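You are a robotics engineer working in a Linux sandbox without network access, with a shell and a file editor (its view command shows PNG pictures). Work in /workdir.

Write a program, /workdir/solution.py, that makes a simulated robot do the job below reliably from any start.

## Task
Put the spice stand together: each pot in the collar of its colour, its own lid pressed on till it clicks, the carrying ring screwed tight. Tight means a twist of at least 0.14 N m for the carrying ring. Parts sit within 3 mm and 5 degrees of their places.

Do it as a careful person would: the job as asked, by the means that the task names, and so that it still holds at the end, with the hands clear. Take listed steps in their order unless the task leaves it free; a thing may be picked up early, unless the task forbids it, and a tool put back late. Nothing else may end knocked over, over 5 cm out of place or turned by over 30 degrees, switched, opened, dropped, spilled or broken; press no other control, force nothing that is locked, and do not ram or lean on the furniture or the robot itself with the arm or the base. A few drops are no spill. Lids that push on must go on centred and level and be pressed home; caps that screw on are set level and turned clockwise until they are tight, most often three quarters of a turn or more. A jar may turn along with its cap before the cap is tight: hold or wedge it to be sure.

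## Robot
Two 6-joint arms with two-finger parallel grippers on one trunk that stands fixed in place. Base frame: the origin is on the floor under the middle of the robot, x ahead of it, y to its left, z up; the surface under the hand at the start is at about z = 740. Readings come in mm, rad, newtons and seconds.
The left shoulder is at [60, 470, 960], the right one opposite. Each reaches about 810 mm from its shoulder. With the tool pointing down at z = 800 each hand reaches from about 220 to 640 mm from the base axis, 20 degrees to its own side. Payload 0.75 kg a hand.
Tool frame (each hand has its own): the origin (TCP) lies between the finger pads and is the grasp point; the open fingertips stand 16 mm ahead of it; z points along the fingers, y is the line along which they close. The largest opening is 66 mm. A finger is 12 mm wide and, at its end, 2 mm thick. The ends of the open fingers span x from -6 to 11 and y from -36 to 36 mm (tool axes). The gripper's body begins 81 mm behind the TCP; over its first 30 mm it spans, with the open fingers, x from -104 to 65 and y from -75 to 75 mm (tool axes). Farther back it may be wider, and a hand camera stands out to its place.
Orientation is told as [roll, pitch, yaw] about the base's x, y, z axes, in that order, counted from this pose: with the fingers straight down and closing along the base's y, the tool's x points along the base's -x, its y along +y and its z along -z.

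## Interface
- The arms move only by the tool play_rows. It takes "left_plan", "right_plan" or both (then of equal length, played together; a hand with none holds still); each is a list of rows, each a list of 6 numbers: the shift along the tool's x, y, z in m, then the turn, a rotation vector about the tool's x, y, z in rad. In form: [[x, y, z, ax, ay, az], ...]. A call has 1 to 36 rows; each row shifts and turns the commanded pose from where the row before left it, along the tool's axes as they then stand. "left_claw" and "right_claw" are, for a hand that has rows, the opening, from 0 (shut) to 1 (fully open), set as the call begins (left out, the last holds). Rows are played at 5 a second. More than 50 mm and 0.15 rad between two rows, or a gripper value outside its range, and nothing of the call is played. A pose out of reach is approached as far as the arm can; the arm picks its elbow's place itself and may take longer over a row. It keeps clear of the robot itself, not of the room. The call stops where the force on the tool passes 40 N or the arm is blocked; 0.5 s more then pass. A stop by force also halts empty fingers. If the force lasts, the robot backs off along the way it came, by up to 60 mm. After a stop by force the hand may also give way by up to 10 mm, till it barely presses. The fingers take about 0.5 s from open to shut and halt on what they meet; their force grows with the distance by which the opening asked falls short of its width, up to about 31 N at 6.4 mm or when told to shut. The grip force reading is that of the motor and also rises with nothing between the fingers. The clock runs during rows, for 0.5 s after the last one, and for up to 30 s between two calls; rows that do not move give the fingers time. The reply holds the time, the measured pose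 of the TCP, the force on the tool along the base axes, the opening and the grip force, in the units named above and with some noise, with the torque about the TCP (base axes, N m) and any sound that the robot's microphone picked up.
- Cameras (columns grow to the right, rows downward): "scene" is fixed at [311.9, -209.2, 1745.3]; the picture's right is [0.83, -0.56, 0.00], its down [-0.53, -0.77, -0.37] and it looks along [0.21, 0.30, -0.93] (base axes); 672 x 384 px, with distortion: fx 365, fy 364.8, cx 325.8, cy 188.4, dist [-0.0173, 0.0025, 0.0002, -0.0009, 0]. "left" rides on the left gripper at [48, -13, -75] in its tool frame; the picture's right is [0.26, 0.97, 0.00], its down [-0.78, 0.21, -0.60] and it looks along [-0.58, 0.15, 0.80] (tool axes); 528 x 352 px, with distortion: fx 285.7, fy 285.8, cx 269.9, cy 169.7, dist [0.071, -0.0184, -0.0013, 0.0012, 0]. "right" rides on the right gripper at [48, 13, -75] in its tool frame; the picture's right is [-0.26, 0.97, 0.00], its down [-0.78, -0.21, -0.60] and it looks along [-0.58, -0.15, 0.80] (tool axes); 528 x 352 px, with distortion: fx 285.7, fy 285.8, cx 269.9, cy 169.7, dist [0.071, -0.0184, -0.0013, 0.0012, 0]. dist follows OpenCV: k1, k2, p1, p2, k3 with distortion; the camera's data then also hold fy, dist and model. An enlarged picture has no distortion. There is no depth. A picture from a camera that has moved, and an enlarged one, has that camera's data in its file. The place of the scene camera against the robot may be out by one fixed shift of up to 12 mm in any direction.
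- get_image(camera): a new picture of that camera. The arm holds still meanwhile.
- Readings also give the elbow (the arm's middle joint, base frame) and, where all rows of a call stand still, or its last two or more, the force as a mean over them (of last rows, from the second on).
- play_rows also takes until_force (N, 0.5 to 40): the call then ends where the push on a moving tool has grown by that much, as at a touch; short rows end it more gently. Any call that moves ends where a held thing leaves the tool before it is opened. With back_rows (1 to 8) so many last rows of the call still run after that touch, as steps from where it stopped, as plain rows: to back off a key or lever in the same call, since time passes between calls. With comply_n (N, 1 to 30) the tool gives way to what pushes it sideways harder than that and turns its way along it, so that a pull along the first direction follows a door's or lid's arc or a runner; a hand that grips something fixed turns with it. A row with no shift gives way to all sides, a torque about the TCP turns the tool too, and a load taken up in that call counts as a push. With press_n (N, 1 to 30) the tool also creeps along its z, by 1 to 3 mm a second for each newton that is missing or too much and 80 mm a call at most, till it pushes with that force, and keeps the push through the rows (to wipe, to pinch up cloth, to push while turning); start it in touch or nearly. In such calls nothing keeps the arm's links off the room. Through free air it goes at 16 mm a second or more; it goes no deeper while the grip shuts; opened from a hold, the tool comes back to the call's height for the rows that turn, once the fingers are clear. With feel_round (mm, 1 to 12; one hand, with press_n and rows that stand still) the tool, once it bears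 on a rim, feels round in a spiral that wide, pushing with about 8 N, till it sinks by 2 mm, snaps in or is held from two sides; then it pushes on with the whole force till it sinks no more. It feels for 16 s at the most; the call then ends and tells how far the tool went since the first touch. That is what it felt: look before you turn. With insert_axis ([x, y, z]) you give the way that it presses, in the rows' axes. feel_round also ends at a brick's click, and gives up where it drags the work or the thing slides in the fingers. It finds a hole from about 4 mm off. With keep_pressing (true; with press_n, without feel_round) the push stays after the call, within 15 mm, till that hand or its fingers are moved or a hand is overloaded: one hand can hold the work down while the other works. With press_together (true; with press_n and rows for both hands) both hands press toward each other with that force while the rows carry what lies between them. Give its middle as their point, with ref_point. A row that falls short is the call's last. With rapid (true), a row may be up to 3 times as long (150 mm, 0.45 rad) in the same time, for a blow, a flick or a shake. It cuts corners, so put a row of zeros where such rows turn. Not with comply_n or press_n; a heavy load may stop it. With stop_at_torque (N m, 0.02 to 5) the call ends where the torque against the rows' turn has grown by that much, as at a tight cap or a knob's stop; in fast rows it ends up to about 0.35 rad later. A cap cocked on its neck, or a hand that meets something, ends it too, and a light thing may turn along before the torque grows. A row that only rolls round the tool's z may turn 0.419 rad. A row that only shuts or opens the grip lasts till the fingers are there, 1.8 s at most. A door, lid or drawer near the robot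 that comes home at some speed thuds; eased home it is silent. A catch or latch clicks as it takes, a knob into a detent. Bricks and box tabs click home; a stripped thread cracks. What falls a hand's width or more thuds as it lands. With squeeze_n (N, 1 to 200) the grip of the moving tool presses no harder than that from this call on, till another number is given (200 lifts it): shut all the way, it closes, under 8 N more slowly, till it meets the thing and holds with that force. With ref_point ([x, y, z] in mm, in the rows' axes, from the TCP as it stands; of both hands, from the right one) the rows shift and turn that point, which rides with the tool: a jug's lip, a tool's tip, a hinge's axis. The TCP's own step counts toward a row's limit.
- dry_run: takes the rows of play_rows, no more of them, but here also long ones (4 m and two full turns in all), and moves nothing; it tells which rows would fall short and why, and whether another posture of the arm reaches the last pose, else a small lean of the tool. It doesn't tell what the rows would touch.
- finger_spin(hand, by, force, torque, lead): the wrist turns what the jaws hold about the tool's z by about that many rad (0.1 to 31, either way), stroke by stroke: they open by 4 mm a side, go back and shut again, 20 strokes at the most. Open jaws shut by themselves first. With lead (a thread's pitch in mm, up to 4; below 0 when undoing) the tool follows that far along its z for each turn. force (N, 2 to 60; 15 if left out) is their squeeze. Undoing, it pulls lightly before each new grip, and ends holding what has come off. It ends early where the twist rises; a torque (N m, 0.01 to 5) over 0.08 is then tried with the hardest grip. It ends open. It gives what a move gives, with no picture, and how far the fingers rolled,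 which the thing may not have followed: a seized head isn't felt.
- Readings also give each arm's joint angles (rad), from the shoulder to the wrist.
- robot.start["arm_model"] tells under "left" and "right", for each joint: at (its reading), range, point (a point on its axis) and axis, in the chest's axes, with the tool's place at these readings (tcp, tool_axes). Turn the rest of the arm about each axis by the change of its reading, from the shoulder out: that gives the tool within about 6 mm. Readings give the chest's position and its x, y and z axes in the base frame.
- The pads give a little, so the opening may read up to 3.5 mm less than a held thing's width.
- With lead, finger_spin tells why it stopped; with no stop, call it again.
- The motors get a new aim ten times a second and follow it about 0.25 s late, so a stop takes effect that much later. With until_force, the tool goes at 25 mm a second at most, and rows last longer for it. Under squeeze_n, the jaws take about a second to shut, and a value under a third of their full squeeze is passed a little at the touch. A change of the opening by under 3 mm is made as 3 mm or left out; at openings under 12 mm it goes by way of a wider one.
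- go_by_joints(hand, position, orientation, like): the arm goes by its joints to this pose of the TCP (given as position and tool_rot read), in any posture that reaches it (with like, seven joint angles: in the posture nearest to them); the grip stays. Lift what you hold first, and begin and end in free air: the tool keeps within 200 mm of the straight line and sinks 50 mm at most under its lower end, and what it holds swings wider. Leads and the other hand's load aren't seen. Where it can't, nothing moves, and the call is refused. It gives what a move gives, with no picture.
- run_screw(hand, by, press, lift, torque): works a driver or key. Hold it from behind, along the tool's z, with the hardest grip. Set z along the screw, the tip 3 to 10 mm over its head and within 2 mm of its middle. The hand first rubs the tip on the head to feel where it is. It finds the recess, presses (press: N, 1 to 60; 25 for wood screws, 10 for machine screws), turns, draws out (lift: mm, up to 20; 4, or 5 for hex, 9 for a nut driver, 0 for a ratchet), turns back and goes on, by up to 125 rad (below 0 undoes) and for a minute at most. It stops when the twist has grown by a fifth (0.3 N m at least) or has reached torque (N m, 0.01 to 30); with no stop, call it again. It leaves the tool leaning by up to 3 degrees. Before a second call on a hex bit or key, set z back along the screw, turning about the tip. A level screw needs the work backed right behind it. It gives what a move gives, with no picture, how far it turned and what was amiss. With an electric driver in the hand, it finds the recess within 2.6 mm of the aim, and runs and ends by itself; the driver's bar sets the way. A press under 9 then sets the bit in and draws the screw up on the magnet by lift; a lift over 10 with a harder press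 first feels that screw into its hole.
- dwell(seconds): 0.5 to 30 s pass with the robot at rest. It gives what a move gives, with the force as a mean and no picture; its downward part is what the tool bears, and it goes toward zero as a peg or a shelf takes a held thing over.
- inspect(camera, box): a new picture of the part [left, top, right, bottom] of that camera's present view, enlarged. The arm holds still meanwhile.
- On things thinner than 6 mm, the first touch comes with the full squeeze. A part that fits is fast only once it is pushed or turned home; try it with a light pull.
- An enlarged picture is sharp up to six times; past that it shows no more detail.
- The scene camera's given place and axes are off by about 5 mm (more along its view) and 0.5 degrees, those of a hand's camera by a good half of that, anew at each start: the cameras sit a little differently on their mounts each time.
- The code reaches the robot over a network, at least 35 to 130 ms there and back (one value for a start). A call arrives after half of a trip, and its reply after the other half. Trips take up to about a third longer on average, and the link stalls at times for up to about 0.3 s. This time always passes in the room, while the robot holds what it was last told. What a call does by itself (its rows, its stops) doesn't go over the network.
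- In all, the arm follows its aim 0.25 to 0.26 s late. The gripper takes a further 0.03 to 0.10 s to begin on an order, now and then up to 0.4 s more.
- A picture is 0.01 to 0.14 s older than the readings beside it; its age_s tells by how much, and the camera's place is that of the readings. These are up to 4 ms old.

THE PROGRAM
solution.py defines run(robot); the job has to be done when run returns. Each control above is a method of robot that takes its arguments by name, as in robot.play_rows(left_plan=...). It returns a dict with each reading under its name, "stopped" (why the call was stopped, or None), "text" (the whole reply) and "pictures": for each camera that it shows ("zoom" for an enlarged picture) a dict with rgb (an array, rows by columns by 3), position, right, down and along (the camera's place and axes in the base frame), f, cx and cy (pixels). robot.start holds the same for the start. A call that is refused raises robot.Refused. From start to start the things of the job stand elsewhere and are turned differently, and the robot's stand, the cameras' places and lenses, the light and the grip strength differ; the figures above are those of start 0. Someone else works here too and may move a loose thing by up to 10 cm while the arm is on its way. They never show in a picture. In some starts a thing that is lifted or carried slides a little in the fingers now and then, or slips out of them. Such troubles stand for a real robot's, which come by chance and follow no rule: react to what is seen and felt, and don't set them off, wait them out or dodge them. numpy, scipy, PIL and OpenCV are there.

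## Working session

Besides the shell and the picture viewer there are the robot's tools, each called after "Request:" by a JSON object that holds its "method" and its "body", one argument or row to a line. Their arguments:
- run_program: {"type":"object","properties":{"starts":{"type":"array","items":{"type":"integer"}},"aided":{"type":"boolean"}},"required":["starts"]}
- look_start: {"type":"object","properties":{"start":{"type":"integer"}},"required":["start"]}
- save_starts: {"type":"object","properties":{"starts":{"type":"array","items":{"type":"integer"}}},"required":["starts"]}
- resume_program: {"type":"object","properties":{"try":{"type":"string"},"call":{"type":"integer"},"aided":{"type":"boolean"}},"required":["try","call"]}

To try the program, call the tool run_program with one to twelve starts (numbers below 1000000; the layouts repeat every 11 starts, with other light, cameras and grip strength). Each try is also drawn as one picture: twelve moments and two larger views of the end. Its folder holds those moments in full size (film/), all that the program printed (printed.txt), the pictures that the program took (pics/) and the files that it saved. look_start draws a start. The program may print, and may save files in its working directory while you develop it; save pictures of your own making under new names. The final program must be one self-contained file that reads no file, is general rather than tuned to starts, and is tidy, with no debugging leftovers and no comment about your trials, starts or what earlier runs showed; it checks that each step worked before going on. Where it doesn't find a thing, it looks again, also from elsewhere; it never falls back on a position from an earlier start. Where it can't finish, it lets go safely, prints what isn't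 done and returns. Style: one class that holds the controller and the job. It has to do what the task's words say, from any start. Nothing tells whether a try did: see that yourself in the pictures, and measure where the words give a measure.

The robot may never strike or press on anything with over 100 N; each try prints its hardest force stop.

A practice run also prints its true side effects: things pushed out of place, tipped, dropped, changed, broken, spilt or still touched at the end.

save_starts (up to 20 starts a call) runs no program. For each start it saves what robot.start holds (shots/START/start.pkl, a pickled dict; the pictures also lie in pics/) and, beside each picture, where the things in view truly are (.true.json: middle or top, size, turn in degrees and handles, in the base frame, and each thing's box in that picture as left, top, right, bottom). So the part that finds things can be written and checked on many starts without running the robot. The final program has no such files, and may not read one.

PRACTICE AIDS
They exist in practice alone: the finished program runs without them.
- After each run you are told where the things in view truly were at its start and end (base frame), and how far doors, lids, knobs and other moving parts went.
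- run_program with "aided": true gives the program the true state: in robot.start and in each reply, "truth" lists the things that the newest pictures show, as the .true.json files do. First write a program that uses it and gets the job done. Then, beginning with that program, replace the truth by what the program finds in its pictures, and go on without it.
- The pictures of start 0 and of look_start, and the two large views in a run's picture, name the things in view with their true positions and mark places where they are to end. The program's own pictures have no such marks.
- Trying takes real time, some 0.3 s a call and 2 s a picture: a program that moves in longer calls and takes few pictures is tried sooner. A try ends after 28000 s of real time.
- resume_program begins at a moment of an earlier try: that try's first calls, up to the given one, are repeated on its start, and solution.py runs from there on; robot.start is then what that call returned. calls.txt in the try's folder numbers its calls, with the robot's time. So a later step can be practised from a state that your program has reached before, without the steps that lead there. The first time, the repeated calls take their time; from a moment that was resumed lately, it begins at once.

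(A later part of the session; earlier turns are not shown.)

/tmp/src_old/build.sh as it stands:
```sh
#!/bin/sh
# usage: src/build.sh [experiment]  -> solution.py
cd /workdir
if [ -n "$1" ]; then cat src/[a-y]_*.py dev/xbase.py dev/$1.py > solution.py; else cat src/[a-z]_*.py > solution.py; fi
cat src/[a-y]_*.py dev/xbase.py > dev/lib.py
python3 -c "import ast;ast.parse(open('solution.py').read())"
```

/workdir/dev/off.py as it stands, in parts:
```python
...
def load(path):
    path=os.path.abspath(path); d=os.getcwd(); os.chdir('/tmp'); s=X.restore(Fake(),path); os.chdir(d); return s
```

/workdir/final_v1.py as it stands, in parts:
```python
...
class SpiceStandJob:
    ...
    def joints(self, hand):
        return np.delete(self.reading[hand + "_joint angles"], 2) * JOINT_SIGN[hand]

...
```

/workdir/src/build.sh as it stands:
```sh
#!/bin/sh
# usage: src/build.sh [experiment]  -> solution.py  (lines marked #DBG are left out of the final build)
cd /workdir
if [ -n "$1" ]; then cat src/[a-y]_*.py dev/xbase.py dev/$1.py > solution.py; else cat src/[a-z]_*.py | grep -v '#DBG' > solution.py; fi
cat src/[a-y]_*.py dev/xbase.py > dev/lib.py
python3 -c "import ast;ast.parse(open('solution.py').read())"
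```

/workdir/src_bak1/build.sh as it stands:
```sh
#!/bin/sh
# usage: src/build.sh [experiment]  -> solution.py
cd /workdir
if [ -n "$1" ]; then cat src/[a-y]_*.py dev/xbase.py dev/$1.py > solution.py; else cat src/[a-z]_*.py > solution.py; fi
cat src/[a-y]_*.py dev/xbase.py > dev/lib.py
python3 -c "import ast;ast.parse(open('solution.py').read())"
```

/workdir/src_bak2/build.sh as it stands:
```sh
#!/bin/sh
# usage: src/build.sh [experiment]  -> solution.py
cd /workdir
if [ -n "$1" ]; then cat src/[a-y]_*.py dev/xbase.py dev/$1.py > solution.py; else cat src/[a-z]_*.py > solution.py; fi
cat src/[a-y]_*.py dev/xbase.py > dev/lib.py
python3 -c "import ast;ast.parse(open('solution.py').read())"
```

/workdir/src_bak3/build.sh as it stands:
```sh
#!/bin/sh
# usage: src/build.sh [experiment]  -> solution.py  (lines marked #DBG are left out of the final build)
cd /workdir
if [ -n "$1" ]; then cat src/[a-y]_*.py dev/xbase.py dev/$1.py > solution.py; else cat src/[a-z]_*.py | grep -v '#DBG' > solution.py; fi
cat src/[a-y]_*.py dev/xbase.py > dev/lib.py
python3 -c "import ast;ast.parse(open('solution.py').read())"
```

View /workdir/runs/045_start202/film.png

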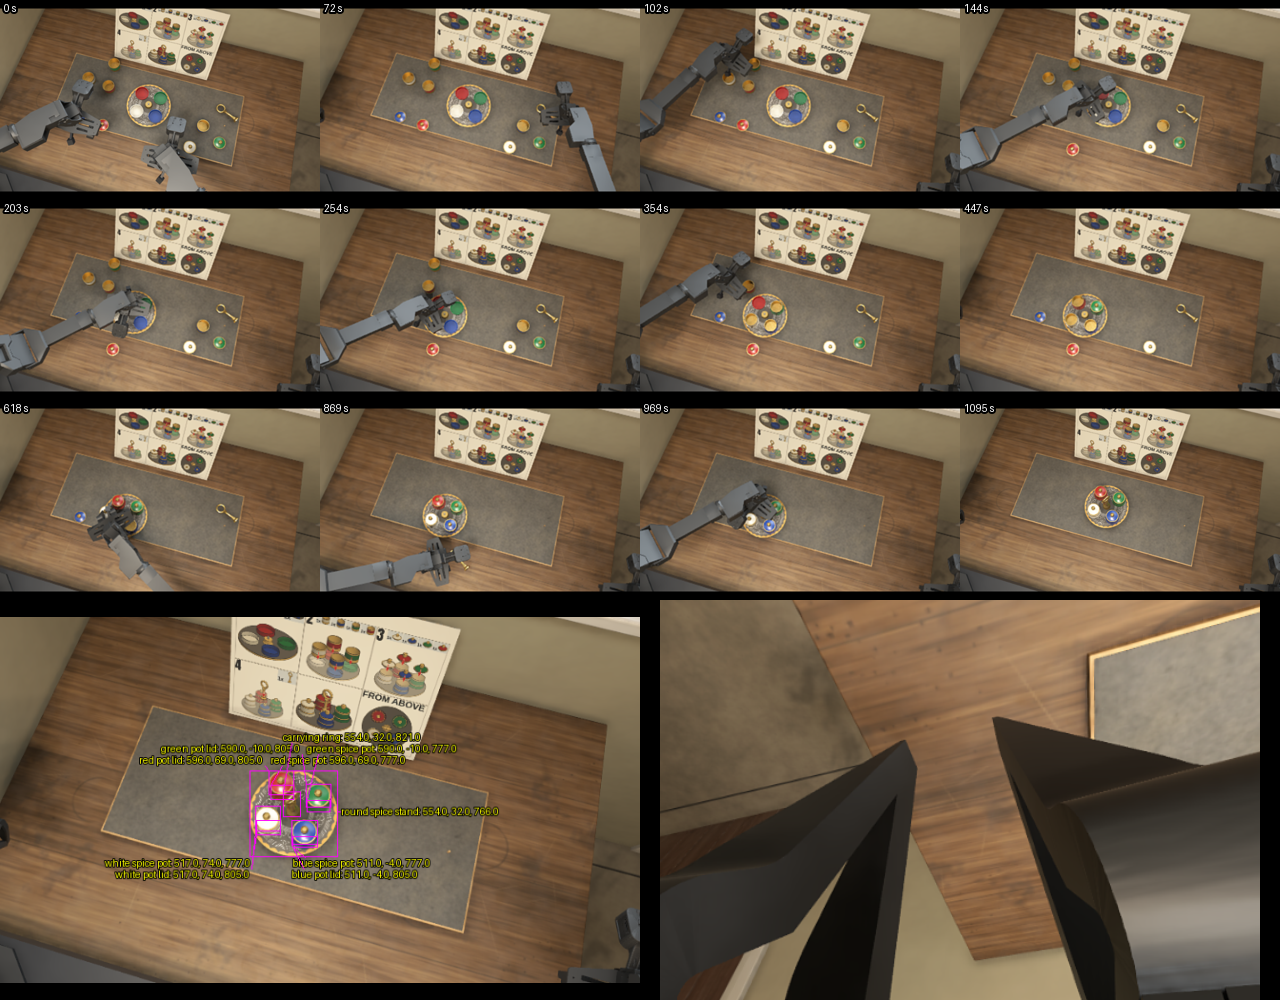

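```bash
cd /workdir && awk '{printf "%s:%s:%s ", $1,$2,substr($4,1,2)} NR%12==0{print ""}' runs/045_start202/calls.txt | sed -n 28,60p; ls runs/045_start202/pics | wc -l; cat dev/xbase.py; cat dev/x9.py
```

```text
325:502.1:in 326:503.9:pl 327:505.5:pl 328:506.5:pl 329:508.2:pl 330:510.2:pl 331:510.3:in 332:515.6:pl 333:515.7:in 334:515.9:in 335:517.8:pl 336:517.9:in 
337:518.1:in 338:519.6:pl 339:522.2:pl 340:523.0:go 341:525.7:pl 342:526.5:go 343:529.2:pl 344:531.8:pl 345:532.7:go 346:537.0:pl 347:539.6:pl 348:540.4:go 
349:544.0:pl 350:545.8:pl 351:548.6:pl 352:549.5:go 353:555.1:pl 354:556.1:pl 355:557.1:pl 356:558.0:pl 357:559.0:pl 358:560.0:pl 359:562.1:pl 360:562.2:in 
361:562.4:in 362:564.7:pl 363:566.8:pl 364:569.6:pl 365:571.5:pl 366:573.0:pl 367:575.0:pl 368:577.6:pl 369:580.4:pl 370:581.2:go 371:584.1:pl 372:586.7:pl 
373:590.2:pl 374:591.2:pl 375:592.2:pl 376:593.2:pl 377:594.2:pl 378:595.2:pl 379:597.5:pl 380:597.6:in 381:597.8:in 382:604.2:pl 383:605.0:go 384:609.0:pl 
385:610.7:pl 386:613.7:pl 387:617.7:pl 388:620.1:pl 389:623.2:pl 390:625.8:pl 391:628.5:pl 392:632.3:pl 393:636.2:pl 394:637.2:pl 395:638.2:pl 396:639.2:pl 
397:640.2:pl 398:641.2:pl 399:643.3:pl 400:644.9:pl 401:646.0:pl 402:647.4:pl 403:654.2:pl 404:654.3:in 405:656.3:in 406:656.4:in 407:656.5:in 408:656.6:in 
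409:656.7:in 410:656.8:in 411:656.9:in 412:657.0:in 413:657.0:in 414:657.1:in 415:657.2:in 416:657.3:in 417:657.4:in 418:657.5:in 419:675.6:pl 420:678.6:pl 
421:678.7:in 422:678.8:in 423:678.9:in 424:679.0:in 425:679.1:in 426:679.2:in 427:679.2:in 428:679.3:in 429:679.4:in 430:679.5:in 431:679.6:in 432:679.8:in 
433:679.9:in 434:679.9:in 435:697.1:pl 436:698.1:pl 437:700.3:pl 438:700.4:in 439:700.5:in 440:700.6:in 441:700.7:in 442:722.5:pl 443:722.6:in 444:725.0:pl 
445:725.1:in 446:727.3:pl 447:730.1:pl 448:730.1:in 449:731.9:pl 450:733.7:pl 451:735.4:pl 452:737.4:pl 453:737.5:in 454:742.1:pl 455:742.2:in 456:742.5:in 
457:745.0:pl 458:745.0:in 459:745.3:in 460:746.6:pl 461:748.0:pl 462:749.0:pl 463:751.4:pl 464:752.4:pl 465:753.3:pl 466:754.3:pl 467:755.3:pl 468:756.3:pl 
469:758.1:pl 470:758.1:in 471:758.4:in 472:759.7:pl 473:760.7:pl 474:761.7:pl 475:762.7:pl 476:763.7:pl 477:765.1:pl 478:766.2:pl 479:767.4:pl 480:768.3:go 
481:769.9:pl 482:771.2:pl 483:772.3:pl 484:772.4:in 485:772.7:in 486:774.0:pl 487:777.4:pl 488:777.5:in 489:779.7:pl 490:781.5:pl 491:781.6:in 492:783.4:pl 
493:785.2:pl 494:786.2:pl 495:788.0:pl 496:790.0:pl 497:790.0:in 498:794.5:pl 499:794.6:in 500:794.8:in 501:797.0:pl 502:797.1:in 503:797.5:in 504:798.8:pl 
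505:799.8:pl 506:801.1:pl 507:802.3:pl 508:803.1:go 509:804.7:pl 510:805.9:pl 511:807.1:pl 512:807.2:in 513:807.4:in 514:812.6:pl 515:813.6:pl 516:816.4:pl 
517:816.5:in 518:825.8:pl 519:828.2:pl 520:828.2:in 521:829.9:pl 522:831.7:pl 523:832.7:pl 524:833.6:pl 525:835.2:pl 526:837.0:pl 527:838.6:pl 528:838.7:in 
529:843.0:pl 530:844.6:pl 531:844.7:in 532:846.2:pl 533:848.0:pl 534:849.8:pl 535:851.2:pl 536:852.6:pl 537:852.6:in 538:862.1:pl 539:863.1:pl 540:866.9:pl 
541:867.0:in 542:869.2:pl 543:872.8:pl 544:872.9:in 545:874.9:pl 546:876.5:pl 547:877.5:pl 548:879.3:pl 549:881.1:pl 550:881.1:in 551:888.6:pl 552:890.0:pl 
553:890.1:in 554:891.4:pl 555:893.0:pl 556:894.6:pl 557:896.0:pl 558:897.1:pl 559:897.2:in 560:899.7:pl 561:905.3:pl 562:905.4:in 563:908.1:pl 564:910.7:pl 
565:910.8:in 566:912.5:pl 567:914.3:pl 568:916.1:pl 569:918.1:pl 570:918.2:in 571:925.1:pl 572:925.2:in 573:925.5:in 574:927.5:pl 575:927.6:in 576:927.9:in 
577:929.0:pl 578:930.0:pl 579:931.0:pl 580:933.4:pl 581:935.3:pl 582:943.2:pl 583:945.0:pl 584:947.0:pl 585:954.8:pl 586:955.6:pl 587:955.6:in 588:957.2:pl 
589:958.2:pl 590:960.0:pl 591:961.6:pl 592:969.4:pl 593:971.4:pl 594:973.4:pl 595:979.2:pl 596:979.3:in 597:980.9:pl 598:982.6:pl 599:984.6:pl 600:990.2:pl 
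601:992.0:pl 602:994.0:pl 603:999.8:pl 604:999.9:in 605:1001.7:pl 606:1002.6:pl 607:1004.4:pl 608:1006.2:pl 609:1011.8:pl 610:1013.4:pl 611:1015.4:pl 612:1021.2:pl 
613:1021.3:in 614:1022.9:pl 615:1024.7:pl 616:1026.7:pl 617:1032.4:pl 618:1033.8:pl 619:1035.0:pl 620:1036.2:pl 621:1037.3:pl 622:1039.3:pl 623:1041.3:pl 624:1047.1:pl 
625:1047.2:in 626:1049.2:pl 627:1051.2:pl 628:1052.2:pl 629:1054.2:pl 630:1055.4:pl 631:1056.4:pl 632:1058.2:pl 633:1059.7:pl 634:1060.9:pl 635:1061.0:in 636:1061.3:in 
637:1062.9:pl 638:1064.7:pl 639:1064.8:in 640:1068.6:pl 641:1070.5:pl 642:1071.5:pl 643:1073.1:pl 644:1074.7:pl 645:1076.3:pl 646:1078.0:pl 647:1079.6:pl 648:1080.8:pl 
649:1082.2:pl 650:1084.2:pl 651:1084.2:in 652:1087.1:pl 653:1087.2:in 654:1088.8:in 655:1089.1:in 656:1089.4:in 657:1089.7:in 658:1089.9:in 659:1090.2:in 660:1090.5:in 
661:1090.8:in 662:1091.0:in 663:1091.3:in 664:1095.0:pl 420

import pickle,time,sys
np.set_printoptions(precision=1,suppress=True,linewidth=250)
TN={'round spice stand':(STAND,None),'carrying ring':(RING,None)}
for c in COLOURS: TN[c+' spice pot']=(POT,c); TN[c+' pot lid']=(LID,c)
def truth_pose(t,shape):
    T=shift(*t['centre'])@turn(z=t['yaw']*DEG)
    if shape is RING: T=T@turn(x=t['tilt']*DEG)
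    return T@shift(*-shape.middle)
def nm(t): return (t.colour+' ' if t.colour else '')+t.kind
class X(SpiceStandJob):
    def __init__(s,robot):
        super().__init__(robot); s.truth={t['name']:t for t in robot.start.get('truth',[])}; s.log=[]; s.verbose=False; s.n=0; s.n0=0; s.jl=open('joints.txt','w'); s.dl=open('detail.txt','w')
    def p(s,*a,loud=False):
        print(*a,file=s.dl,flush=True)
        if loud or s.verbose: print(*a)
    def call(s,control,**a):
        r=super().call(control,**a); s.n+=1
        if control not in('inspect','get_image'):
            h=a.get('hand') or ('left' if 'left_plan' in a else 'right'); fr=sys._getframe(1); st=[]
            while fr and fr.f_code.co_name!='run': st.append(fr.f_code.co_name); fr=fr.f_back
            with np.printoptions(precision=3): s.jl.write('%d %.1f %s %s aim %s q %s'%(s.n,s.reading['time'],h[0],'<'.join(x for x in st if x not in('play','drive','follow'))[:40],s.aim[h],s.joints(h)))
            s.jl.write(' p %s F %s M %s w %.1f\n'%(s.tool(h)[:3,3],s.force(h),np.array(s.reading[h+'_moment'])*100,s.opening(h))); s.jl.flush()
        for t in r.get('truth') or []: s.truth[t['name']]=t
        extra=[l for l in r['text'].split('\n') if l and not l.startswith(('time','left_','right_','chest','truth','stops so far','hardest press')) and 'joints allow' not in l ]
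        if (extra and control not in('get_image','inspect')) or r.get('stopped'):
            t=str([e[:110] for e in extra]); s.p('   !!',s.n,control,s.reading['time'],t,loud=not any(k in t for k in('snap','torque')))
        return r
    def trace(s,view,thing,fit):
        if fit is None: s.p('   no fit'); return
        shape=thing.shape if thing else finger_shape(s.opening(view.camera))
        im=view.rgb[:,:,::-1].copy(); P,_=visible_outline(view,shape,fit.seen,2.5)
        for u in project(view,carry(fit.seen,P)) if len(P) else []: cv2.circle(im,(int(u[0]*16),int(u[1]*16)),14,(255,0,255),-1,cv2.LINE_AA,4)
        n=len(s.log); name=nm(thing) if thing else 'fingers'; who=sys._getframe(2).f_code.co_name; who=sys._getframe(1).f_code.co_name[5:]+'<'+who
        cv2.putText(im,'%s %.2f e%.0f'%(name,fit.score,fit.evidence),(70,18),0,.6,(0,255,255),2); cv2.imwrite('t%03d.jpg'%n,im)
        held=thing is not None and view.camera in s.held and s.held[view.camera].thing is thing
        was=None if thing is None else s.camera_pose(view)@inv(s.camera_on_hand(view.camera))@s.held[view.camera].pose if held else thing.pose
        s.log.append(dict(name=name,who=who,view={k:v for k,v in vars(view).items() if k not in('tones','maps','known')},seen=fit.seen,score=fit.score,ev=fit.evidence,cam=s.camera_pose(view),was=was,opening=s.opening(view.camera) if view.camera in HANDS else 0,truth=dict(s.truth)))
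        d=difference(s.camera_pose(view)@fit.seen,was,thing.pivot) if thing else difference(fit.seen,inv(s.camera_on_hand(view.camera)))
        s.p('   t%d #%d %s %s %s %.2f e%.0f'%(n,s.n,view.camera[0],who,name,fit.score,fit.evidence),d[:3],'tilt %.1f'%(tilt_of(s.camera_pose(view)@fit.seen)/DEG),loud=False)
    def checkpoint(s):
        class P(pickle.Pickler):
            def persistent_id(p,o): return next((k for k,v in globals().items() if v is o and (k.endswith('_GRIP') or k in('POT','LID','RING','STAND'))),None) if isinstance(o,(Grip,SimpleNamespace)) else None
        P(open('state%d.pkl'%s.n,'wb')).dump({k:v for k,v in vars(s).items() if k not in('robot','log','jl','dl','reading') and not callable(v)}|{'lens':{c:SimpleNamespace(**{k:v for k,v in vars(l).items() if k not in('rgb','tones')}) for c,l in s.lens.items()}}); s.p('checkpoint',s.n)
    @classmethod
    def restore(c,robot,path):
        class U(pickle.Unpickler):
            def persistent_load(p,k): return globals()[k]
        s=c.__new__(c); vars(s).update(U(open(path,'rb')).load()); s.robot=robot; s.reading=robot.start; s.log=[]; s.jl=open('joints.txt','w'); s.dl=open('detail.txt','w'); return s
    def save(s):
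        for l in s.log: l['view']['rgb']=cv2.imencode('.jpg',l['view']['rgb'],[1,97])[1] if l['view']['rgb'].ndim==3 else l['view']['rgb']
        pickle.dump(s.log,open('log.pkl','wb'))
    def force(s,h): return np.array(s.reading[h+'_wrist_force'])
    def learn(s,view,thing,fit):
        p=thing.pose; ok=super().learn(view,thing,fit); d=difference(thing.pose,p,thing.pivot)
        if s.surprise>3.5 or not ok: s.p('      surprise %.1f'%s.surprise,ok,nm(thing),d[:3],d[3:]/DEG,loud=not ok)
        return ok
    def grip(s,th,hands=HANDS):
        g=super().grip(th,hands)
        if g: d=difference(s.tool(g.hand),th.pose@g.local,FINGERTIP); s.p('gripped',nm(th),g.hand,next(k[:-5] for k,v in globals().items() if v is g.grip),'at %.0f'%(tilt_of(th.pose)/DEG),'cost %.1f tilt %.0f'%(g.cost,180-tilt_of(s.tool(g.hand))/DEG),'w',s.opening(g.hand),'miss',d[:3],d[3:]/DEG,'F',s.force(g.hand),'call',s.n)
        else: s.p('NO GRIP',nm(th),s.n)
        return g
    def note(s,t,h,goal):
        d=difference(s.tool(h),goal,s.held[h].pose[:3,3] if h in s.held else ORIGIN); s.p('  ',t,d[:3],'F',s.force(h),'Mz',s.twist(h),'w',s.opening(h),'snap' if 'snap' in s.sounds else '',s.n)
    def calibrate(s,h):
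        ok=super().calibrate(h); s.p('cal',h,ok,s.offsets[h].angles/DEG,s.base[h].pose[:3,3],s.mount[h].pose[:3,3],loud=not ok); return ok
    def step_done(s): s.wait('left',1); s.checkpoint()
    def advance(s,th,aside=False):
        n=s.n; ok=super().advance(th,aside); s.p('ADV',nm(th),'ok' if ok else 'FAILED','seated' if th.seat is not None else '','#%d'%n,'%.0f'%s.reading['time'],loud=not ok and th.failures in(1,5)); return ok
    def survey(s):
        s.fu=[]; super().survey(); s.p('SURVEY','#%d'%s.n,'rounds',len(s.fu),'visited',sum(s.fu,[]) if any(t.colour for t in s.parts) else len(sum(s.fu,[])),'lost:',[nm(t) for t in s.loose() if not t.found],loud=not all(t.found for t in s.parts))
    def follow_up(s,c,least):
        s.vis=[]; ok=super().follow_up(c,least); s.fu.append(s.vis); del s.vis; return ok
    def visit(s,h,th,looks=None):
        at=carry(th.pose,th.pivot).round().astype(int).tolist(); ok=super().visit(h,th,looks)
        if hasattr(s,'vis'): s.vis.append(th.kind[0]+('+' if ok else '-')); s.p('   visited',th.kind,at,ok)
        return ok
    def candidates(s,chart,shape,on):
        t0=time.process_time(); c=super().candidates(chart,shape,on); s.p('   cand',shape.name,on,'%.0fs'%(time.process_time()-t0),[(round(k.weight),k.middle.round().tolist(),round(tilt_of(k.pose)/DEG)) for k in sorted(c,key=lambda k:-k.weight)[:6]]); return c
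    def chart(s,camera,zoom):
        c=super().chart(camera,zoom); cv2.imwrite('chart%03d.jpg'%s.n,c.rgb[:,:,::-1]); return c
    def take_stock(s):
        super().take_stock()
        s.p('collars',s.collar_colours,(s.stand.tints[:,:3]/s.stand.tints[:,3:]*100).round().tolist())
        for t in s.loose(): s.p('   ',nm(t),t.found,carry(t.pose,t.pivot),'tilt %.0f'%(tilt_of(t.pose)/DEG),(t.tints[:,:3]/(t.tints[:,3:]+1e-9)*100).round(),t.tints[:,3])
    def rummage(s,th):
        ok=super().rummage(th); s.p('RUMMAGE',nm(th),ok,carry(th.pose,th.pivot)-s.stand.pose[:3,3],round(tilt_of(th.pose)/DEG),s.n,loud=th.failures<3); return ok
    def audit(s):
        ok=super().audit(); s.p('AUDIT',ok,s.n,loud=not ok); return ok
    def put_back(s):
        ok=super().put_back(); s.p('BACK',ok,(s.stand.pose-s.home)[:2,3],loud=not ok); return ok
def load_view(l):
    v=SimpleNamespace(**l['view'])
    if v.rgb.ndim<3: v.rgb=cv2.imdecode(v.rgb,1)
    v.screen=getattr(v,'screen',None); v.known=None
    if v.screen: sc=v.screen; v.screen=None; v.known=known_edges(v,sc[0],inv(sc[1])); v.screen=sc
    pass; v.tones=np.log(cv2.GaussianBlur(v.rgb.astype(np.float32),(0,0),0.6)+30); v.maps={}; return v
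def drawfit(v,shape,seen,k=1,gap=2.5):
    im=cv2.resize(v.rgb[:,:,::-1],None,fx=k,fy=k,interpolation=cv2.INTER_CUBIC); P,_=visible_outline(v,shape,seen,gap)
    for u in (project(v,carry(seen,P))+.5)*k-.5: cv2.circle(im,(int(u[0]*16),int(u[1]*16)),12,(255,0,255),-1,cv2.LINE_AA,4)
    return im

def run(robot):
    s=X(robot)
    try: s.run()
    finally: s.save()
```

```bash
cd /workdir && src/build.sh x9; ls runs/045_start202/pics | sed -n 1,5p; ls runs/045_start202/film
```

```text
000_left.json
000_left.png
000_right.json
000_right.png
000_scene.json
00_0s.png
01_72s.png
02_102s.png
03_144s.png
04_203s.png
05_254s.png
06_354s.png
07_447s.png
08_618s.png
09_869s.png
10_969s.png
11_1095s.png
```

Request:
{"method": "run_program", "body": {
  "starts": [202],
  "aided": true
}}

```text
start 202: the program ran to its end; ended at 910 s after 584 calls; force stops 0; side effects: none; picture: runs/046_start202/film.png
truly, at the start (base frame, mm): round spice stand middle [560.0, 25.0, 766.0], turned -90.0 degrees; red spice pot middle [588.0, 205.0, 769.0], turned 55.0 degrees; green spice pot middle [690.0, 214.0, 769.0], turned -137.0 degrees; blue spice pot middle [530.0, -207.0, 769.0], turned 93.0 degrees; white spice pot middle [600.0, 297.0, 769.0], turned 139.0 degrees; red pot lid middle [430.0, 181.0, 764.0], turned 148.0 degrees; green pot lid middle [487.0, -288.0, 764.0], turned -24.0 degrees; blue pot lid middle [437.0, 281.0, 764.0], turned 49.0 degrees; white pot lid middle [439.0, -178.0, 764.0], turned 57.0 degrees; carrying ring middle [615.0, -292.0, 759.0], turned 155.0 degrees; grey felt board middle [560.0, 25.0, 750.0], turned -90.0 degrees
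truly, at the end (base frame, mm): round spice stand middle [554.0, 34.0, 766.0], turned -91.0 degrees; red spice pot middle [594.0, 73.0, 777.0], turned 98.0 degrees; green spice pot middle [593.0, -7.0, 777.0], turned -123.0 degrees; blue spice pot middle [513.0, -5.0, 777.0], turned -163.0 degrees; white spice pot middle [516.0, 73.0, 777.0], turned 109.0 degrees; red pot lid middle [594.0, 73.0, 805.0], turned -93.0 degrees; green pot lid middle [593.0, -7.0, 805.0], turned -72.0 degrees; blue pot lid middle [513.0, -5.0, 805.0], turned -42.0 degrees; white pot lid middle [516.0, 73.0, 805.0], turned 161.0 degrees; carrying ring middle [554.0, 34.0, 821.0], turned -61.0 degrees
The spice stand is put together.
```

```bash
cd /workdir && cp final_v1.py solution.py; ls runs/045_start202/pics | grep png | tr '\n' ' ' | cut -c1-3500; cat dev/mont.py; python3 - <<'E'
n=0
for l in open('/workdir/runs/045_start202/calls.txt'):
    p=l.split()
    if p[3]=='inspect':
        n+=1
        if 290<int(p[0])<460: print((n,int(p[0])),end=' ')
E
```

```text
000_left.png 000_right.png 000_scene.png 006_zoom.png 007_zoom.png 008_zoom.png 009_zoom.png 010_zoom.png 013_zoom.png 014_zoom.png 016_zoom.png 018_zoom.png 022_zoom.png 023_zoom.png 026_zoom.png 028_zoom.png 031_zoom.png 032_zoom.png 033_zoom.png 034_zoom.png 035_zoom.png 036_zoom.png 037_zoom.png 038_zoom.png 039_zoom.png 040_zoom.png 041_zoom.png 042_zoom.png 043_zoom.png 044_zoom.png 045_zoom.png 048_zoom.png 051_zoom.png 053_zoom.png 056_zoom.png 060_zoom.png 062_zoom.png 065_zoom.png 067_zoom.png 070_zoom.png 072_zoom.png 076_zoom.png 082_zoom.png 086_zoom.png 093_zoom.png 096_zoom.png 100_zoom.png 113_zoom.png 117_zoom.png 120_zoom.png 129_zoom.png 133_zoom.png 137_zoom.png 149_zoom.png 152_zoom.png 156_zoom.png 165_zoom.png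 167_zoom.png 168_zoom.png 170_zoom.png 171_zoom.png 185_zoom.png 186_zoom.png 189_zoom.png 193_zoom.png 198_zoom.png 201_zoom.png 202_zoom.png 204_zoom.png 205_zoom.png 221_zoom.png 222_zoom.png 225_zoom.png 229_zoom.png 236_zoom.png 239_zoom.png 240_zoom.png 242_zoom.png 243_zoom.png 252_zoom.png 253_zoom.png 256_zoom.png 259_zoom.png 266_zoom.png 269_zoom.png 270_zoom.png 272_zoom.png 273_zoom.png 286_zoom.png 287_zoom.png 291_zoom.png 294_zoom.png 300_zoom.png 304_zoom.png 305_zoom.png 307_zoom.png 308_zoom.png 319_zoom.png 320_zoom.png 324_zoom.png 327_zoom.png 332_zoom.png 334_zoom.png 335_zoom.png 337_zoom.png 338_zoom.png 354_zoom.png 355_zoom.png 359_zoom.png 363_zoom.png 369_zoom.png 371_zoom.png 372_zoom.png 374_zoom.png 375_zoom.png 400_zoom.png 401_zoom.png 421_zoom.png 422_zoom.png 447_zoom.png 448_zoom.png 449_zoom.png 450_zoom.png 451_zoom.png 452_zoom.png 453_zoom.png 454_zoom.png 455_zoom.png 456_zoom.png 457_zoom.png 458_zoom.png 459_zoom.png 460_zoom.png 461_zoom.png 464_zoom.png 465_zoom.png 466_zoom.png 467_zoom.png 468_zoom.png 469_zoom.png 470_zoom.png 471_zoom.png 472_zoom.png 473_zoom.png 474_zoom.png 475_zoom.png 476_zoom.png 477_zoom.png 482_zoom.png 483_zoom.png 484_zoom.png 485_zoom.png 487_zoom.png 489_zoom.png 492_zoom.png 498_zoom.png 500_zoom.png 501_zoom.png 503_zoom.png 504_zoom.png 515_zoom.png 516_zoom.png 529_zoom.png 530_zoom.png 534_zoom.png 537_zoom.png 543_zoom.png 545_zoom.png 546_zoom.png 548_zoom.png 549_zoom.png 558_zoom.png 559_zoom.png 563_zoom.png 567_zoom.png 575_zoom.png 578_zoom.png 584_zoom.png 588_zoom.png 592_zoom.png 598_zoom.png 601_zoom.png 607_zoom.png 610_zoom.png 613_zoom.png 619_zoom.png 621_zoom.png 622_zoom.png 624_zoom.png 625_zoom.png 636_zoom.png 646_zoom.png 654_zoom.png 664_zoom.png 676_zoom.png 686_zoom.png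 687_zoom.png 690_zoom.png 703_zoom.png 705_zoom.png 706_zoom.png 707_zoom.png 708_zoom.png 709_zoom.png 710_zoom.png 711_zoom.png 712_zoom.png 713_zoom.png 714_zoom.png 715_zoom.png 
import sys,cv2,glob,numpy as np
def mont(ims,cols,out='/tmp/m.png',w=528,h=352):
    o=[]
    for i in ims:
        s=min(w/i.shape[1],h/i.shape[0]); j=cv2.resize(i,None,fx=s,fy=s,interpolation=cv2.INTER_AREA) if abs(s-1)>1e-6 else i
        c=np.zeros((h,w,3),np.uint8); c[:j.shape[0],:j.shape[1]]=j[:h,:w]; o.append(c)
    while len(o)%cols: o.append(o[0]*0)
    cv2.imwrite(out,np.vstack([np.hstack(o[i:i+cols]) for i in range(0,len(o),cols)]))
if __name__=='__main__':
    ims=[]
    for f in sys.argv[2:]:
        i=cv2.imread(f); cv2.putText(i,f.split('/')[-1][:-4],(5,18),0,0.6,(0,255,255),2); ims.append(i)
    mont(ims,int(sys.argv[1]))
(98, 291) (99, 296) (100, 298) (101, 299) (102, 301) (103, 302) (104, 317) (105, 318) (106, 322) (107, 325) (108, 331) (109, 333) (110, 334) (111, 336) (112, 337) (113, 360) (114, 361) (115, 380) (116, 381) (117, 404) (118, 405) (119, 406) (120, 407) (121, 408) (122, 409) (123, 410) (124, 411) (125, 412) (126, 413) (127, 414) (128, 415) (129, 416) (130, 417) (131, 418) (132, 421) (133, 422) (134, 423) (135, 424) (136, 425) (137, 426) (138, 427) (139, 428) (140, 429) (141, 430) (142, 431) (143, 432) (144, 433) (145, 434) (146, 438) (147, 439) (148, 440) (149, 441) (150, 443) (151, 445) (152, 448) (153, 453) (154, 455) (155, 456) (156, 458) (157, 459) 
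```

```bash
cd /workdir/runs/045_start202/pics && python3 /workdir/dev/mont.py 4 359_zoom.png 363_zoom.png 369_zoom.png 371_zoom.png 372_zoom.png 374_zoom.png 375_zoom.png 400_zoom.png 401_zoom.png 421_zoom.png 422_zoom.png 447_zoom.png && cat 375_zoom.json | head -c 900; for i in 369 371 372 374 375 400 401 421 422 447; do python3 -c "
import json;j=json.load(open('${i}_zoom.json'));print($i,j.get('position'),j.get('along'))"; done
```

```text
{"position": [450.5, 122.9, 946.6], "right": [0.5087, -0.8193, -0.2645], "down": [-0.8554, -0.5159, -0.0471], "along": [-0.0979, 0.2503, -0.9632], "f": 294.2, "cx": 270.2, "cy": 170.5, "age_s": 0.114}369 [406.9, -172.2, 918.6] [0.1387, 0.0987, -0.9854]
371 [447.7, 115.8, 975.7] [-0.083, 0.2649, -0.9608]
372 [447.6, 115.9, 975.6] [-0.0838, 0.2652, -0.9606]
374 [450.3, 122.7, 945.0] [-0.0991, 0.2484, -0.9636]
375 [450.5, 122.9, 946.6] [-0.0979, 0.2503, -0.9632]
400 [451.9, 121.1, 1039.8] [-0.0412, 0.3487, -0.9363]
401 [452.0, 121.3, 1042.1] [-0.0388, 0.3531, -0.9348]
421 [452.3, 121.1, 1046.5] [-0.0425, 0.3532, -0.9346]
422 [452.5, 122.7, 1029.5] [-0.054, 0.3384, -0.9395]
447 [302.7, -76.7, 1753.6] [0.2911, 0.0824, -0.9532]
```

View /tmp/m.png

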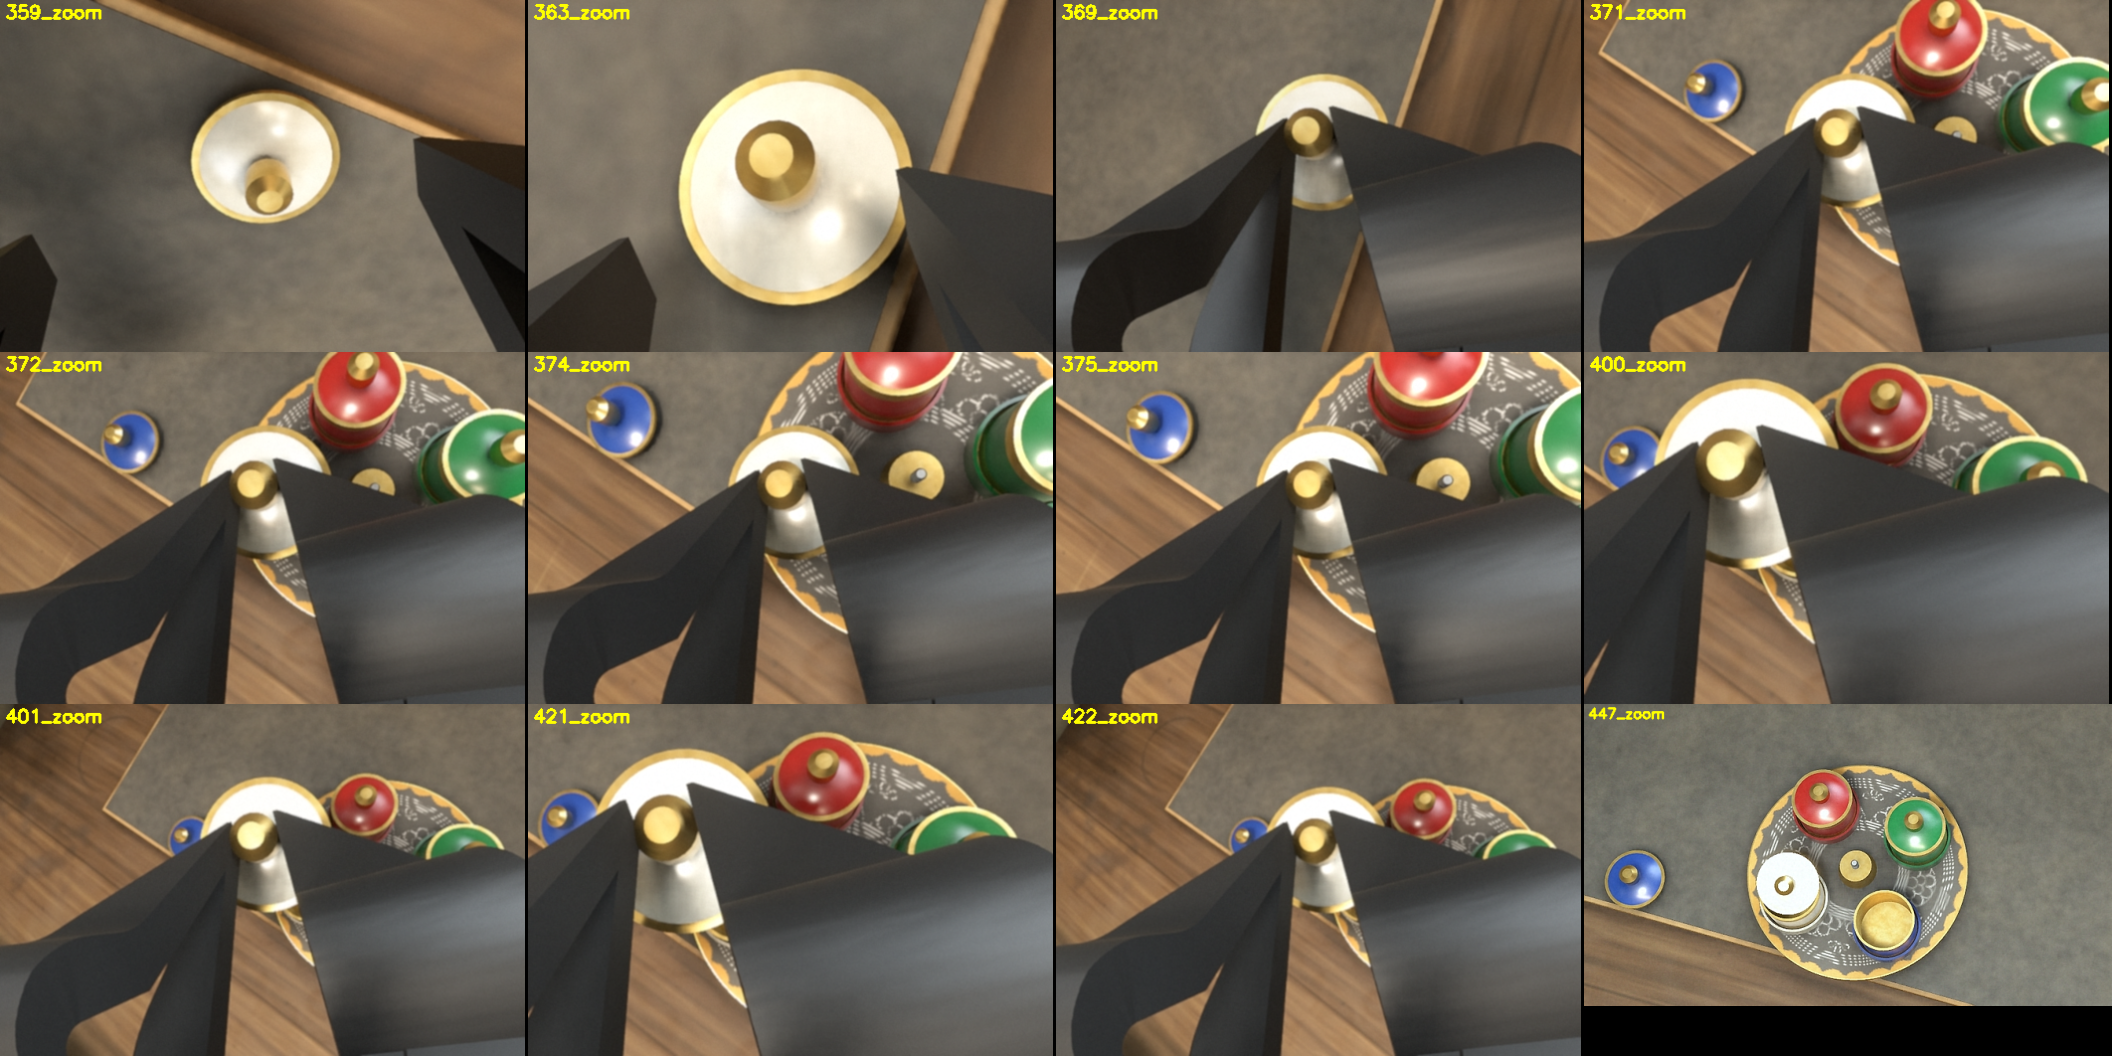

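```bash
cd /workdir && cat > solution.py <<'E'
def run(robot):
    print(robot.start["text"])
    print(robot.start["stopped"])
    r = robot.dwell(seconds=0.5)
    print(r["text"])
E
```

```text
(no output)
```

Request:
{"method": "resume_program", "body": {
  "try": "045_start202",
  "call": 339,
  "aided": true
}}

```text
start 202: the program ran to its end; ended at 523 s after 1 calls; force stops 1, the hardest at 40 N; side effects: sp lid white is still touched; picture: runs/047_start202/film.png
truly, at the start (base frame, mm): round spice stand middle [560.0, 25.0, 766.0], turned -90.0 degrees; red spice pot middle [588.0, 205.0, 769.0], turned 55.0 degrees; green spice pot middle [690.0, 214.0, 769.0], turned -137.0 degrees; blue spice pot middle [530.0, -207.0, 769.0], turned 93.0 degrees; white spice pot middle [600.0, 297.0, 769.0], turned 139.0 degrees; red pot lid middle [430.0, 181.0, 764.0], turned 148.0 degrees; green pot lid middle [487.0, -288.0, 764.0], turned -24.0 degrees; blue pot lid middle [437.0, 281.0, 764.0], turned 49.0 degrees; white pot lid middle [439.0, -178.0, 764.0], turned 57.0 degrees; carrying ring middle [615.0, -292.0, 759.0], turned 155.0 degrees; grey felt board middle [560.0, 25.0, 750.0], turned -90.0 degrees
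truly, at the end (base frame, mm): round spice stand middle [494.0, 107.0, 766.0], turned -91.0 degrees; red spice pot middle [535.0, 145.0, 777.0], turned 101.0 degrees; green spice pot middle [533.0, 66.0, 777.0], turned -124.0 degrees; blue spice pot middle [453.0, 68.0, 777.0], turned -163.0 degrees; white spice pot middle [456.0, 147.0, 777.0], turned 111.0 degrees; red pot lid middle [535.0, 145.0, 805.0], turned 57.0 degrees; green pot lid middle [533.0, 66.0, 805.0], turned -117.0 degrees; blue pot lid middle [437.0, 281.0, 764.0], turned 49.0 degrees; white pot lid middle [460.0, 154.0, 868.0], turned 160.0 degrees; carrying ring middle [614.0, -291.0, 759.0], turned 155.0 degrees; grey felt board middle [560.0, 25.0, 750.0], turned -90.0 degrees; leaflet middle [835.0, 25.0, 873.0], turned -90.0 degrees
time: 522.2
left_position: [338.1, 473.4, 985.7]
left_tool_rot: [-0.024, -0.03, 0.044]
left_wrist_force: [2.0, 0.1, 0.5]
left_moment: [-0.04, 0.09, -0.05]
left_grip_width: 35.7
left_gripper_force: 0.1
left_joint angles: [-0.03, -0.251, 0.0, 2.093, 0.024, 1.271, 0.007]
left_elbow: [43.0, 470.0, 1265.0]
right_position: [450.3, 154.5, 894.3]
right_tool_rot: [-0.177, 0.768, -2.503]
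right_wrist_force: [-12.4, -20.4, 1.5]
right_moment: [0.05, -0.09, 0.03]
right_grip_width: 13.9
right_gripper_force: 32.6
right_joint angles: [1.042, 1.129, 0.0, 0.438, -0.148, 0.803, -2.751]
right_elbow: [209.9, -214.0, 1035.1]
right joints allow a turn about the tool's z of: [5.76, -0.175]
chest position: [-0.1, -0.2, 960.0]
chest axes: [[1.0, 0.0, 0.0], [0.0, 1.0, 0.0], [0.0, 0.0, 1.0]]
stops so far: 1, the hardest at 40 N
None
time: 523.3
left_position: [338.0, 473.4, 985.6]
left_tool_rot: [-0.024, -0.03, 0.044]
left_wrist_force: [1.1, 0.8, 0.8]
left_mean force: [1.41, 0.59, 0.9]
left_moment: [-0.05, 0.1, -0.02]
left_grip_width: 35.7
left_gripper_force: 0.1
left_joint angles: [-0.03, -0.251, 0.0, 2.094, 0.024, 1.271, 0.007]
left_elbow: [43.0, 470.0, 1265.0]
right_position: [450.4, 154.6, 894.6]
right_tool_rot: [-0.177, 0.768, -2.503]
right_wrist_force: [-11.3, -20.0, 2.9]
right_mean force: [-11.84, -20.28, 2.17]
right_moment: [0.04, -0.05, 0.0]
right_grip_width: 13.9
right_gripper_force: 32.8
right_joint angles: [1.04, 1.129, 0.0, 0.438, -0.148, 0.803, -2.751]
right_elbow: [209.9, -214.0, 1035.1]
chest position: [-0.1, -0.2, 960.0]
chest axes: [[1.0, 0.0, 0.0], [0.0, 1.0, 0.0], [0.0, 0.0, 1.0]]
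stops so far: 1, the hardest at 40 N
```

```bash
cd /workdir && cp final_v1.py solution.py && head -3 runs/046_start202/joints.txt && cat > dev/t18.py <<'E'
import re,glob,numpy as np,collections
rows=[]
for f in sorted(glob.glob('/workdir/runs/03[6-9]_*/joints.txt')+glob.glob('/workdir/runs/04[0-6]_*/joints.txt')):
    for l in open(f):
        m=re.match(r'(\d+) ([\d.]+) (\w) (\S*) aim \[(.*?)\] q \[(.*?)\] p \[(.*?)\] F \[(.*?)\]',l)
        if not m: continue
        q,p,F=(np.array(m.group(k).split(),float) for k in (6,7,8))
        rows.append((f.split('/')[-2],int(m.group(1)),m.group(3),m.group(4),q,p,F))
print(len(rows))
bins=[0,.4,.45,.5,.55,.6,.65,.7,.8,.9,1.0,1.2,1.5,3]
for a,b in zip(bins[:-1],bins[1:]):
    r=[x for x in rows if a<=x[4][2]<b and not any(k in x[3] for k in('press','stroke','tighten','screw','set_in','put_back','draw'))]
    if r:
        F=np.array([np.linalg.norm(x[6]) for x in r]); c=collections.Counter('enter' if 'enter' in x[3] else 'grip' if 'grip' in x[3] and 'face' not in x[3] else 'face' if 'face' in x[3] else 'lift' if 'lift' in x[3] else 'other' for x in r)
        print('%.2f-%.2f n=%d F med %.1f p95 %.1f max %.1f'%(a,b,len(r),np.median(F),np.percentile(F,95),F.max()),dict(c))
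print('lowest elbow in enter/press per run')
d=collections.defaultdict(list)
for x in rows:
    if any(k in x[3] for k in('enter','press_on','set_in','screw','stroke')): d[x[0]].append(x[4][2])
print(sorted(round(min(v),2) for v in d.values()))
d=collections.defaultdict(list)
for x in rows:
    if 'grip' in x[3] and 'settle' in x[3]: d[x[0]].append(x[4][2])
print(sorted(round(min(v),2) for v in d.values()))
E
python3 dev/t18.py
```

```text
1 0.8 l anchor<work aim [-0.737  0.229  1.475  0.     1.422 -0.735] q [-0.737  0.253  1.478 -0.     1.421 -0.735] p [376.5 183.5 987.7] F [ 4.5 -3.1  2. ] M [ 9. 14.  1.] w 65.9
2 1.6 r anchor<work aim [0.923 0.355 1.301 0.007 1.468 0.918] q [0.923 0.38  1.304 0.007 1.47  0.918] p [ 338.3 -100.4  982.8] F [ 0.5 -1.  -1.3] M [ 11. -11.  -1.] w 65.9
3 4.4 l travel<park<clear_view<charts<find_stand aim [ 0.003 -0.265  2.086  0.003  1.278  0.003] q [-0.    -0.232  2.087  0.003  1.278  0.005] p [338.9 470.8 981.9] F [ 6.6 -0.2  1.3] M [-3. 15.  0.] w 65.9
20190
0.00-0.40 n=12 F med 10.6 p95 13.9 max 14.4 {'other': 11, 'enter': 1}
0.40-0.45 n=12 F med 14.7 p95 17.2 max 19.3 {'other': 11, 'enter': 1}
0.45-0.50 n=7 F med 15.3 p95 16.1 max 16.1 {'other': 7}
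0.50-0.55 n=24 F med 16.2 p95 18.3 max 18.5 {'other': 20, 'enter': 4}
0.55-0.60 n=64 F med 14.7 p95 17.9 max 18.2 {'other': 35, 'enter': 26, 'lift': 2, 'grip': 1}
0.60-0.65 n=105 F med 9.4 p95 17.4 max 18.5 {'lift': 12, 'enter': 56, 'other': 24, 'grip': 11, 'face': 2}
0.65-0.70 n=267 F med 10.6 p95 17.8 max 20.2 {'face': 24, 'grip': 44, 'enter': 133, 'other': 48, 'lift': 18}
0.70-0.80 n=2024 F med 9.3 p95 17.2 max 22.7 {'other': 379, 'face': 173, 'grip': 451, 'lift': 139, 'enter': 882}
0.80-0.90 n=3268 F med 7.4 p95 16.7 max 23.6 {'grip': 976, 'enter': 1177, 'other': 863, 'lift': 105, 'face': 147}
0.90-1.00 n=1556 F med 8.3 p95 15.6 max 27.8 {'face': 99, 'other': 509, 'grip': 588, 'lift': 80, 'enter': 280}
1.00-1.20 n=2194 F med 7.7 p95 13.8 max 26.6 {'other': 771, 'grip': 600, 'enter': 605, 'lift': 54, 'face': 164}
1.20-1.50 n=2119 F med 8.4 p95 11.6 max 23.7 {'other': 491, 'face': 499, 'grip': 856, 'enter': 122, 'lift': 151}
1.50-3.00 n=4459 F med 6.8 p95 9.1 max 39.3 {'other': 1473, 'face': 1227, 'grip': 1614, 'lift': 126, 'enter': 19}
lowest elbow in enter/press per run
[np.float64(0.36), np.float64(0.51), np.float64(0.53), np.float64(0.55), np.float64(0.56), np.float64(0.56), np.float64(0.57), np.float64(0.57), np.float64(0.58), np.float64(0.58), np.float64(0.58), np.float64(0.59), np.float64(0.59), np.float64(0.59), np.float64(0.6), np.float64(0.61), np.float64(0.61), np.float64(0.61), np.float64(0.62), np.float64(0.62), np.float64(0.63), np.float64(0.63), np.float64(0.63), np.float64(0.64), np.float64(0.65), np.float64(0.65), np.float64(0.65), np.float64(0.66), np.float64(0.66), np.float64(0.66), np.float64(0.66), np.float64(0.66), np.float64(0.67), np.float64(0.67), np.float64(0.67), np.float64(0.68), np.float64(0.68), np.float64(0.69), np.float64(0.69), np.float64(0.7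), np.float64(0.7), np.float64(0.7), np.float64(0.71)]
[np.float64(0.59), np.float64(0.62), np.float64(0.63), np.float64(0.64), np.float64(0.65), np.float64(0.66), np.float64(0.68), np.float64(0.68), np.float64(0.68), np.float64(0.68), np.float64(0.68), np.float64(0.69), np.float64(0.7), np.float64(0.7), np.float64(0.7), np.float64(0.7), np.float64(0.7), np.float64(0.71), np.float64(0.72), np.float64(0.73), np.float64(0.73), np.float64(0.73), np.float64(0.73), np.float64(0.73), np.float64(0.74), np.float64(0.74), np.float64(0.74), np.float64(0.74), np.float64(0.74), np.float64(0.74), np.float64(0.74), np.float64(0.74), np.float64(0.75), np.float64(0.75), np.float64(0.75), np.float64(0.75), np.float64(0.75), np.float64(0.76), np.float64(0.76), np.float64(0.76), np.float64(0.77), np.float64(0.78), np.float64(0.85)]
```

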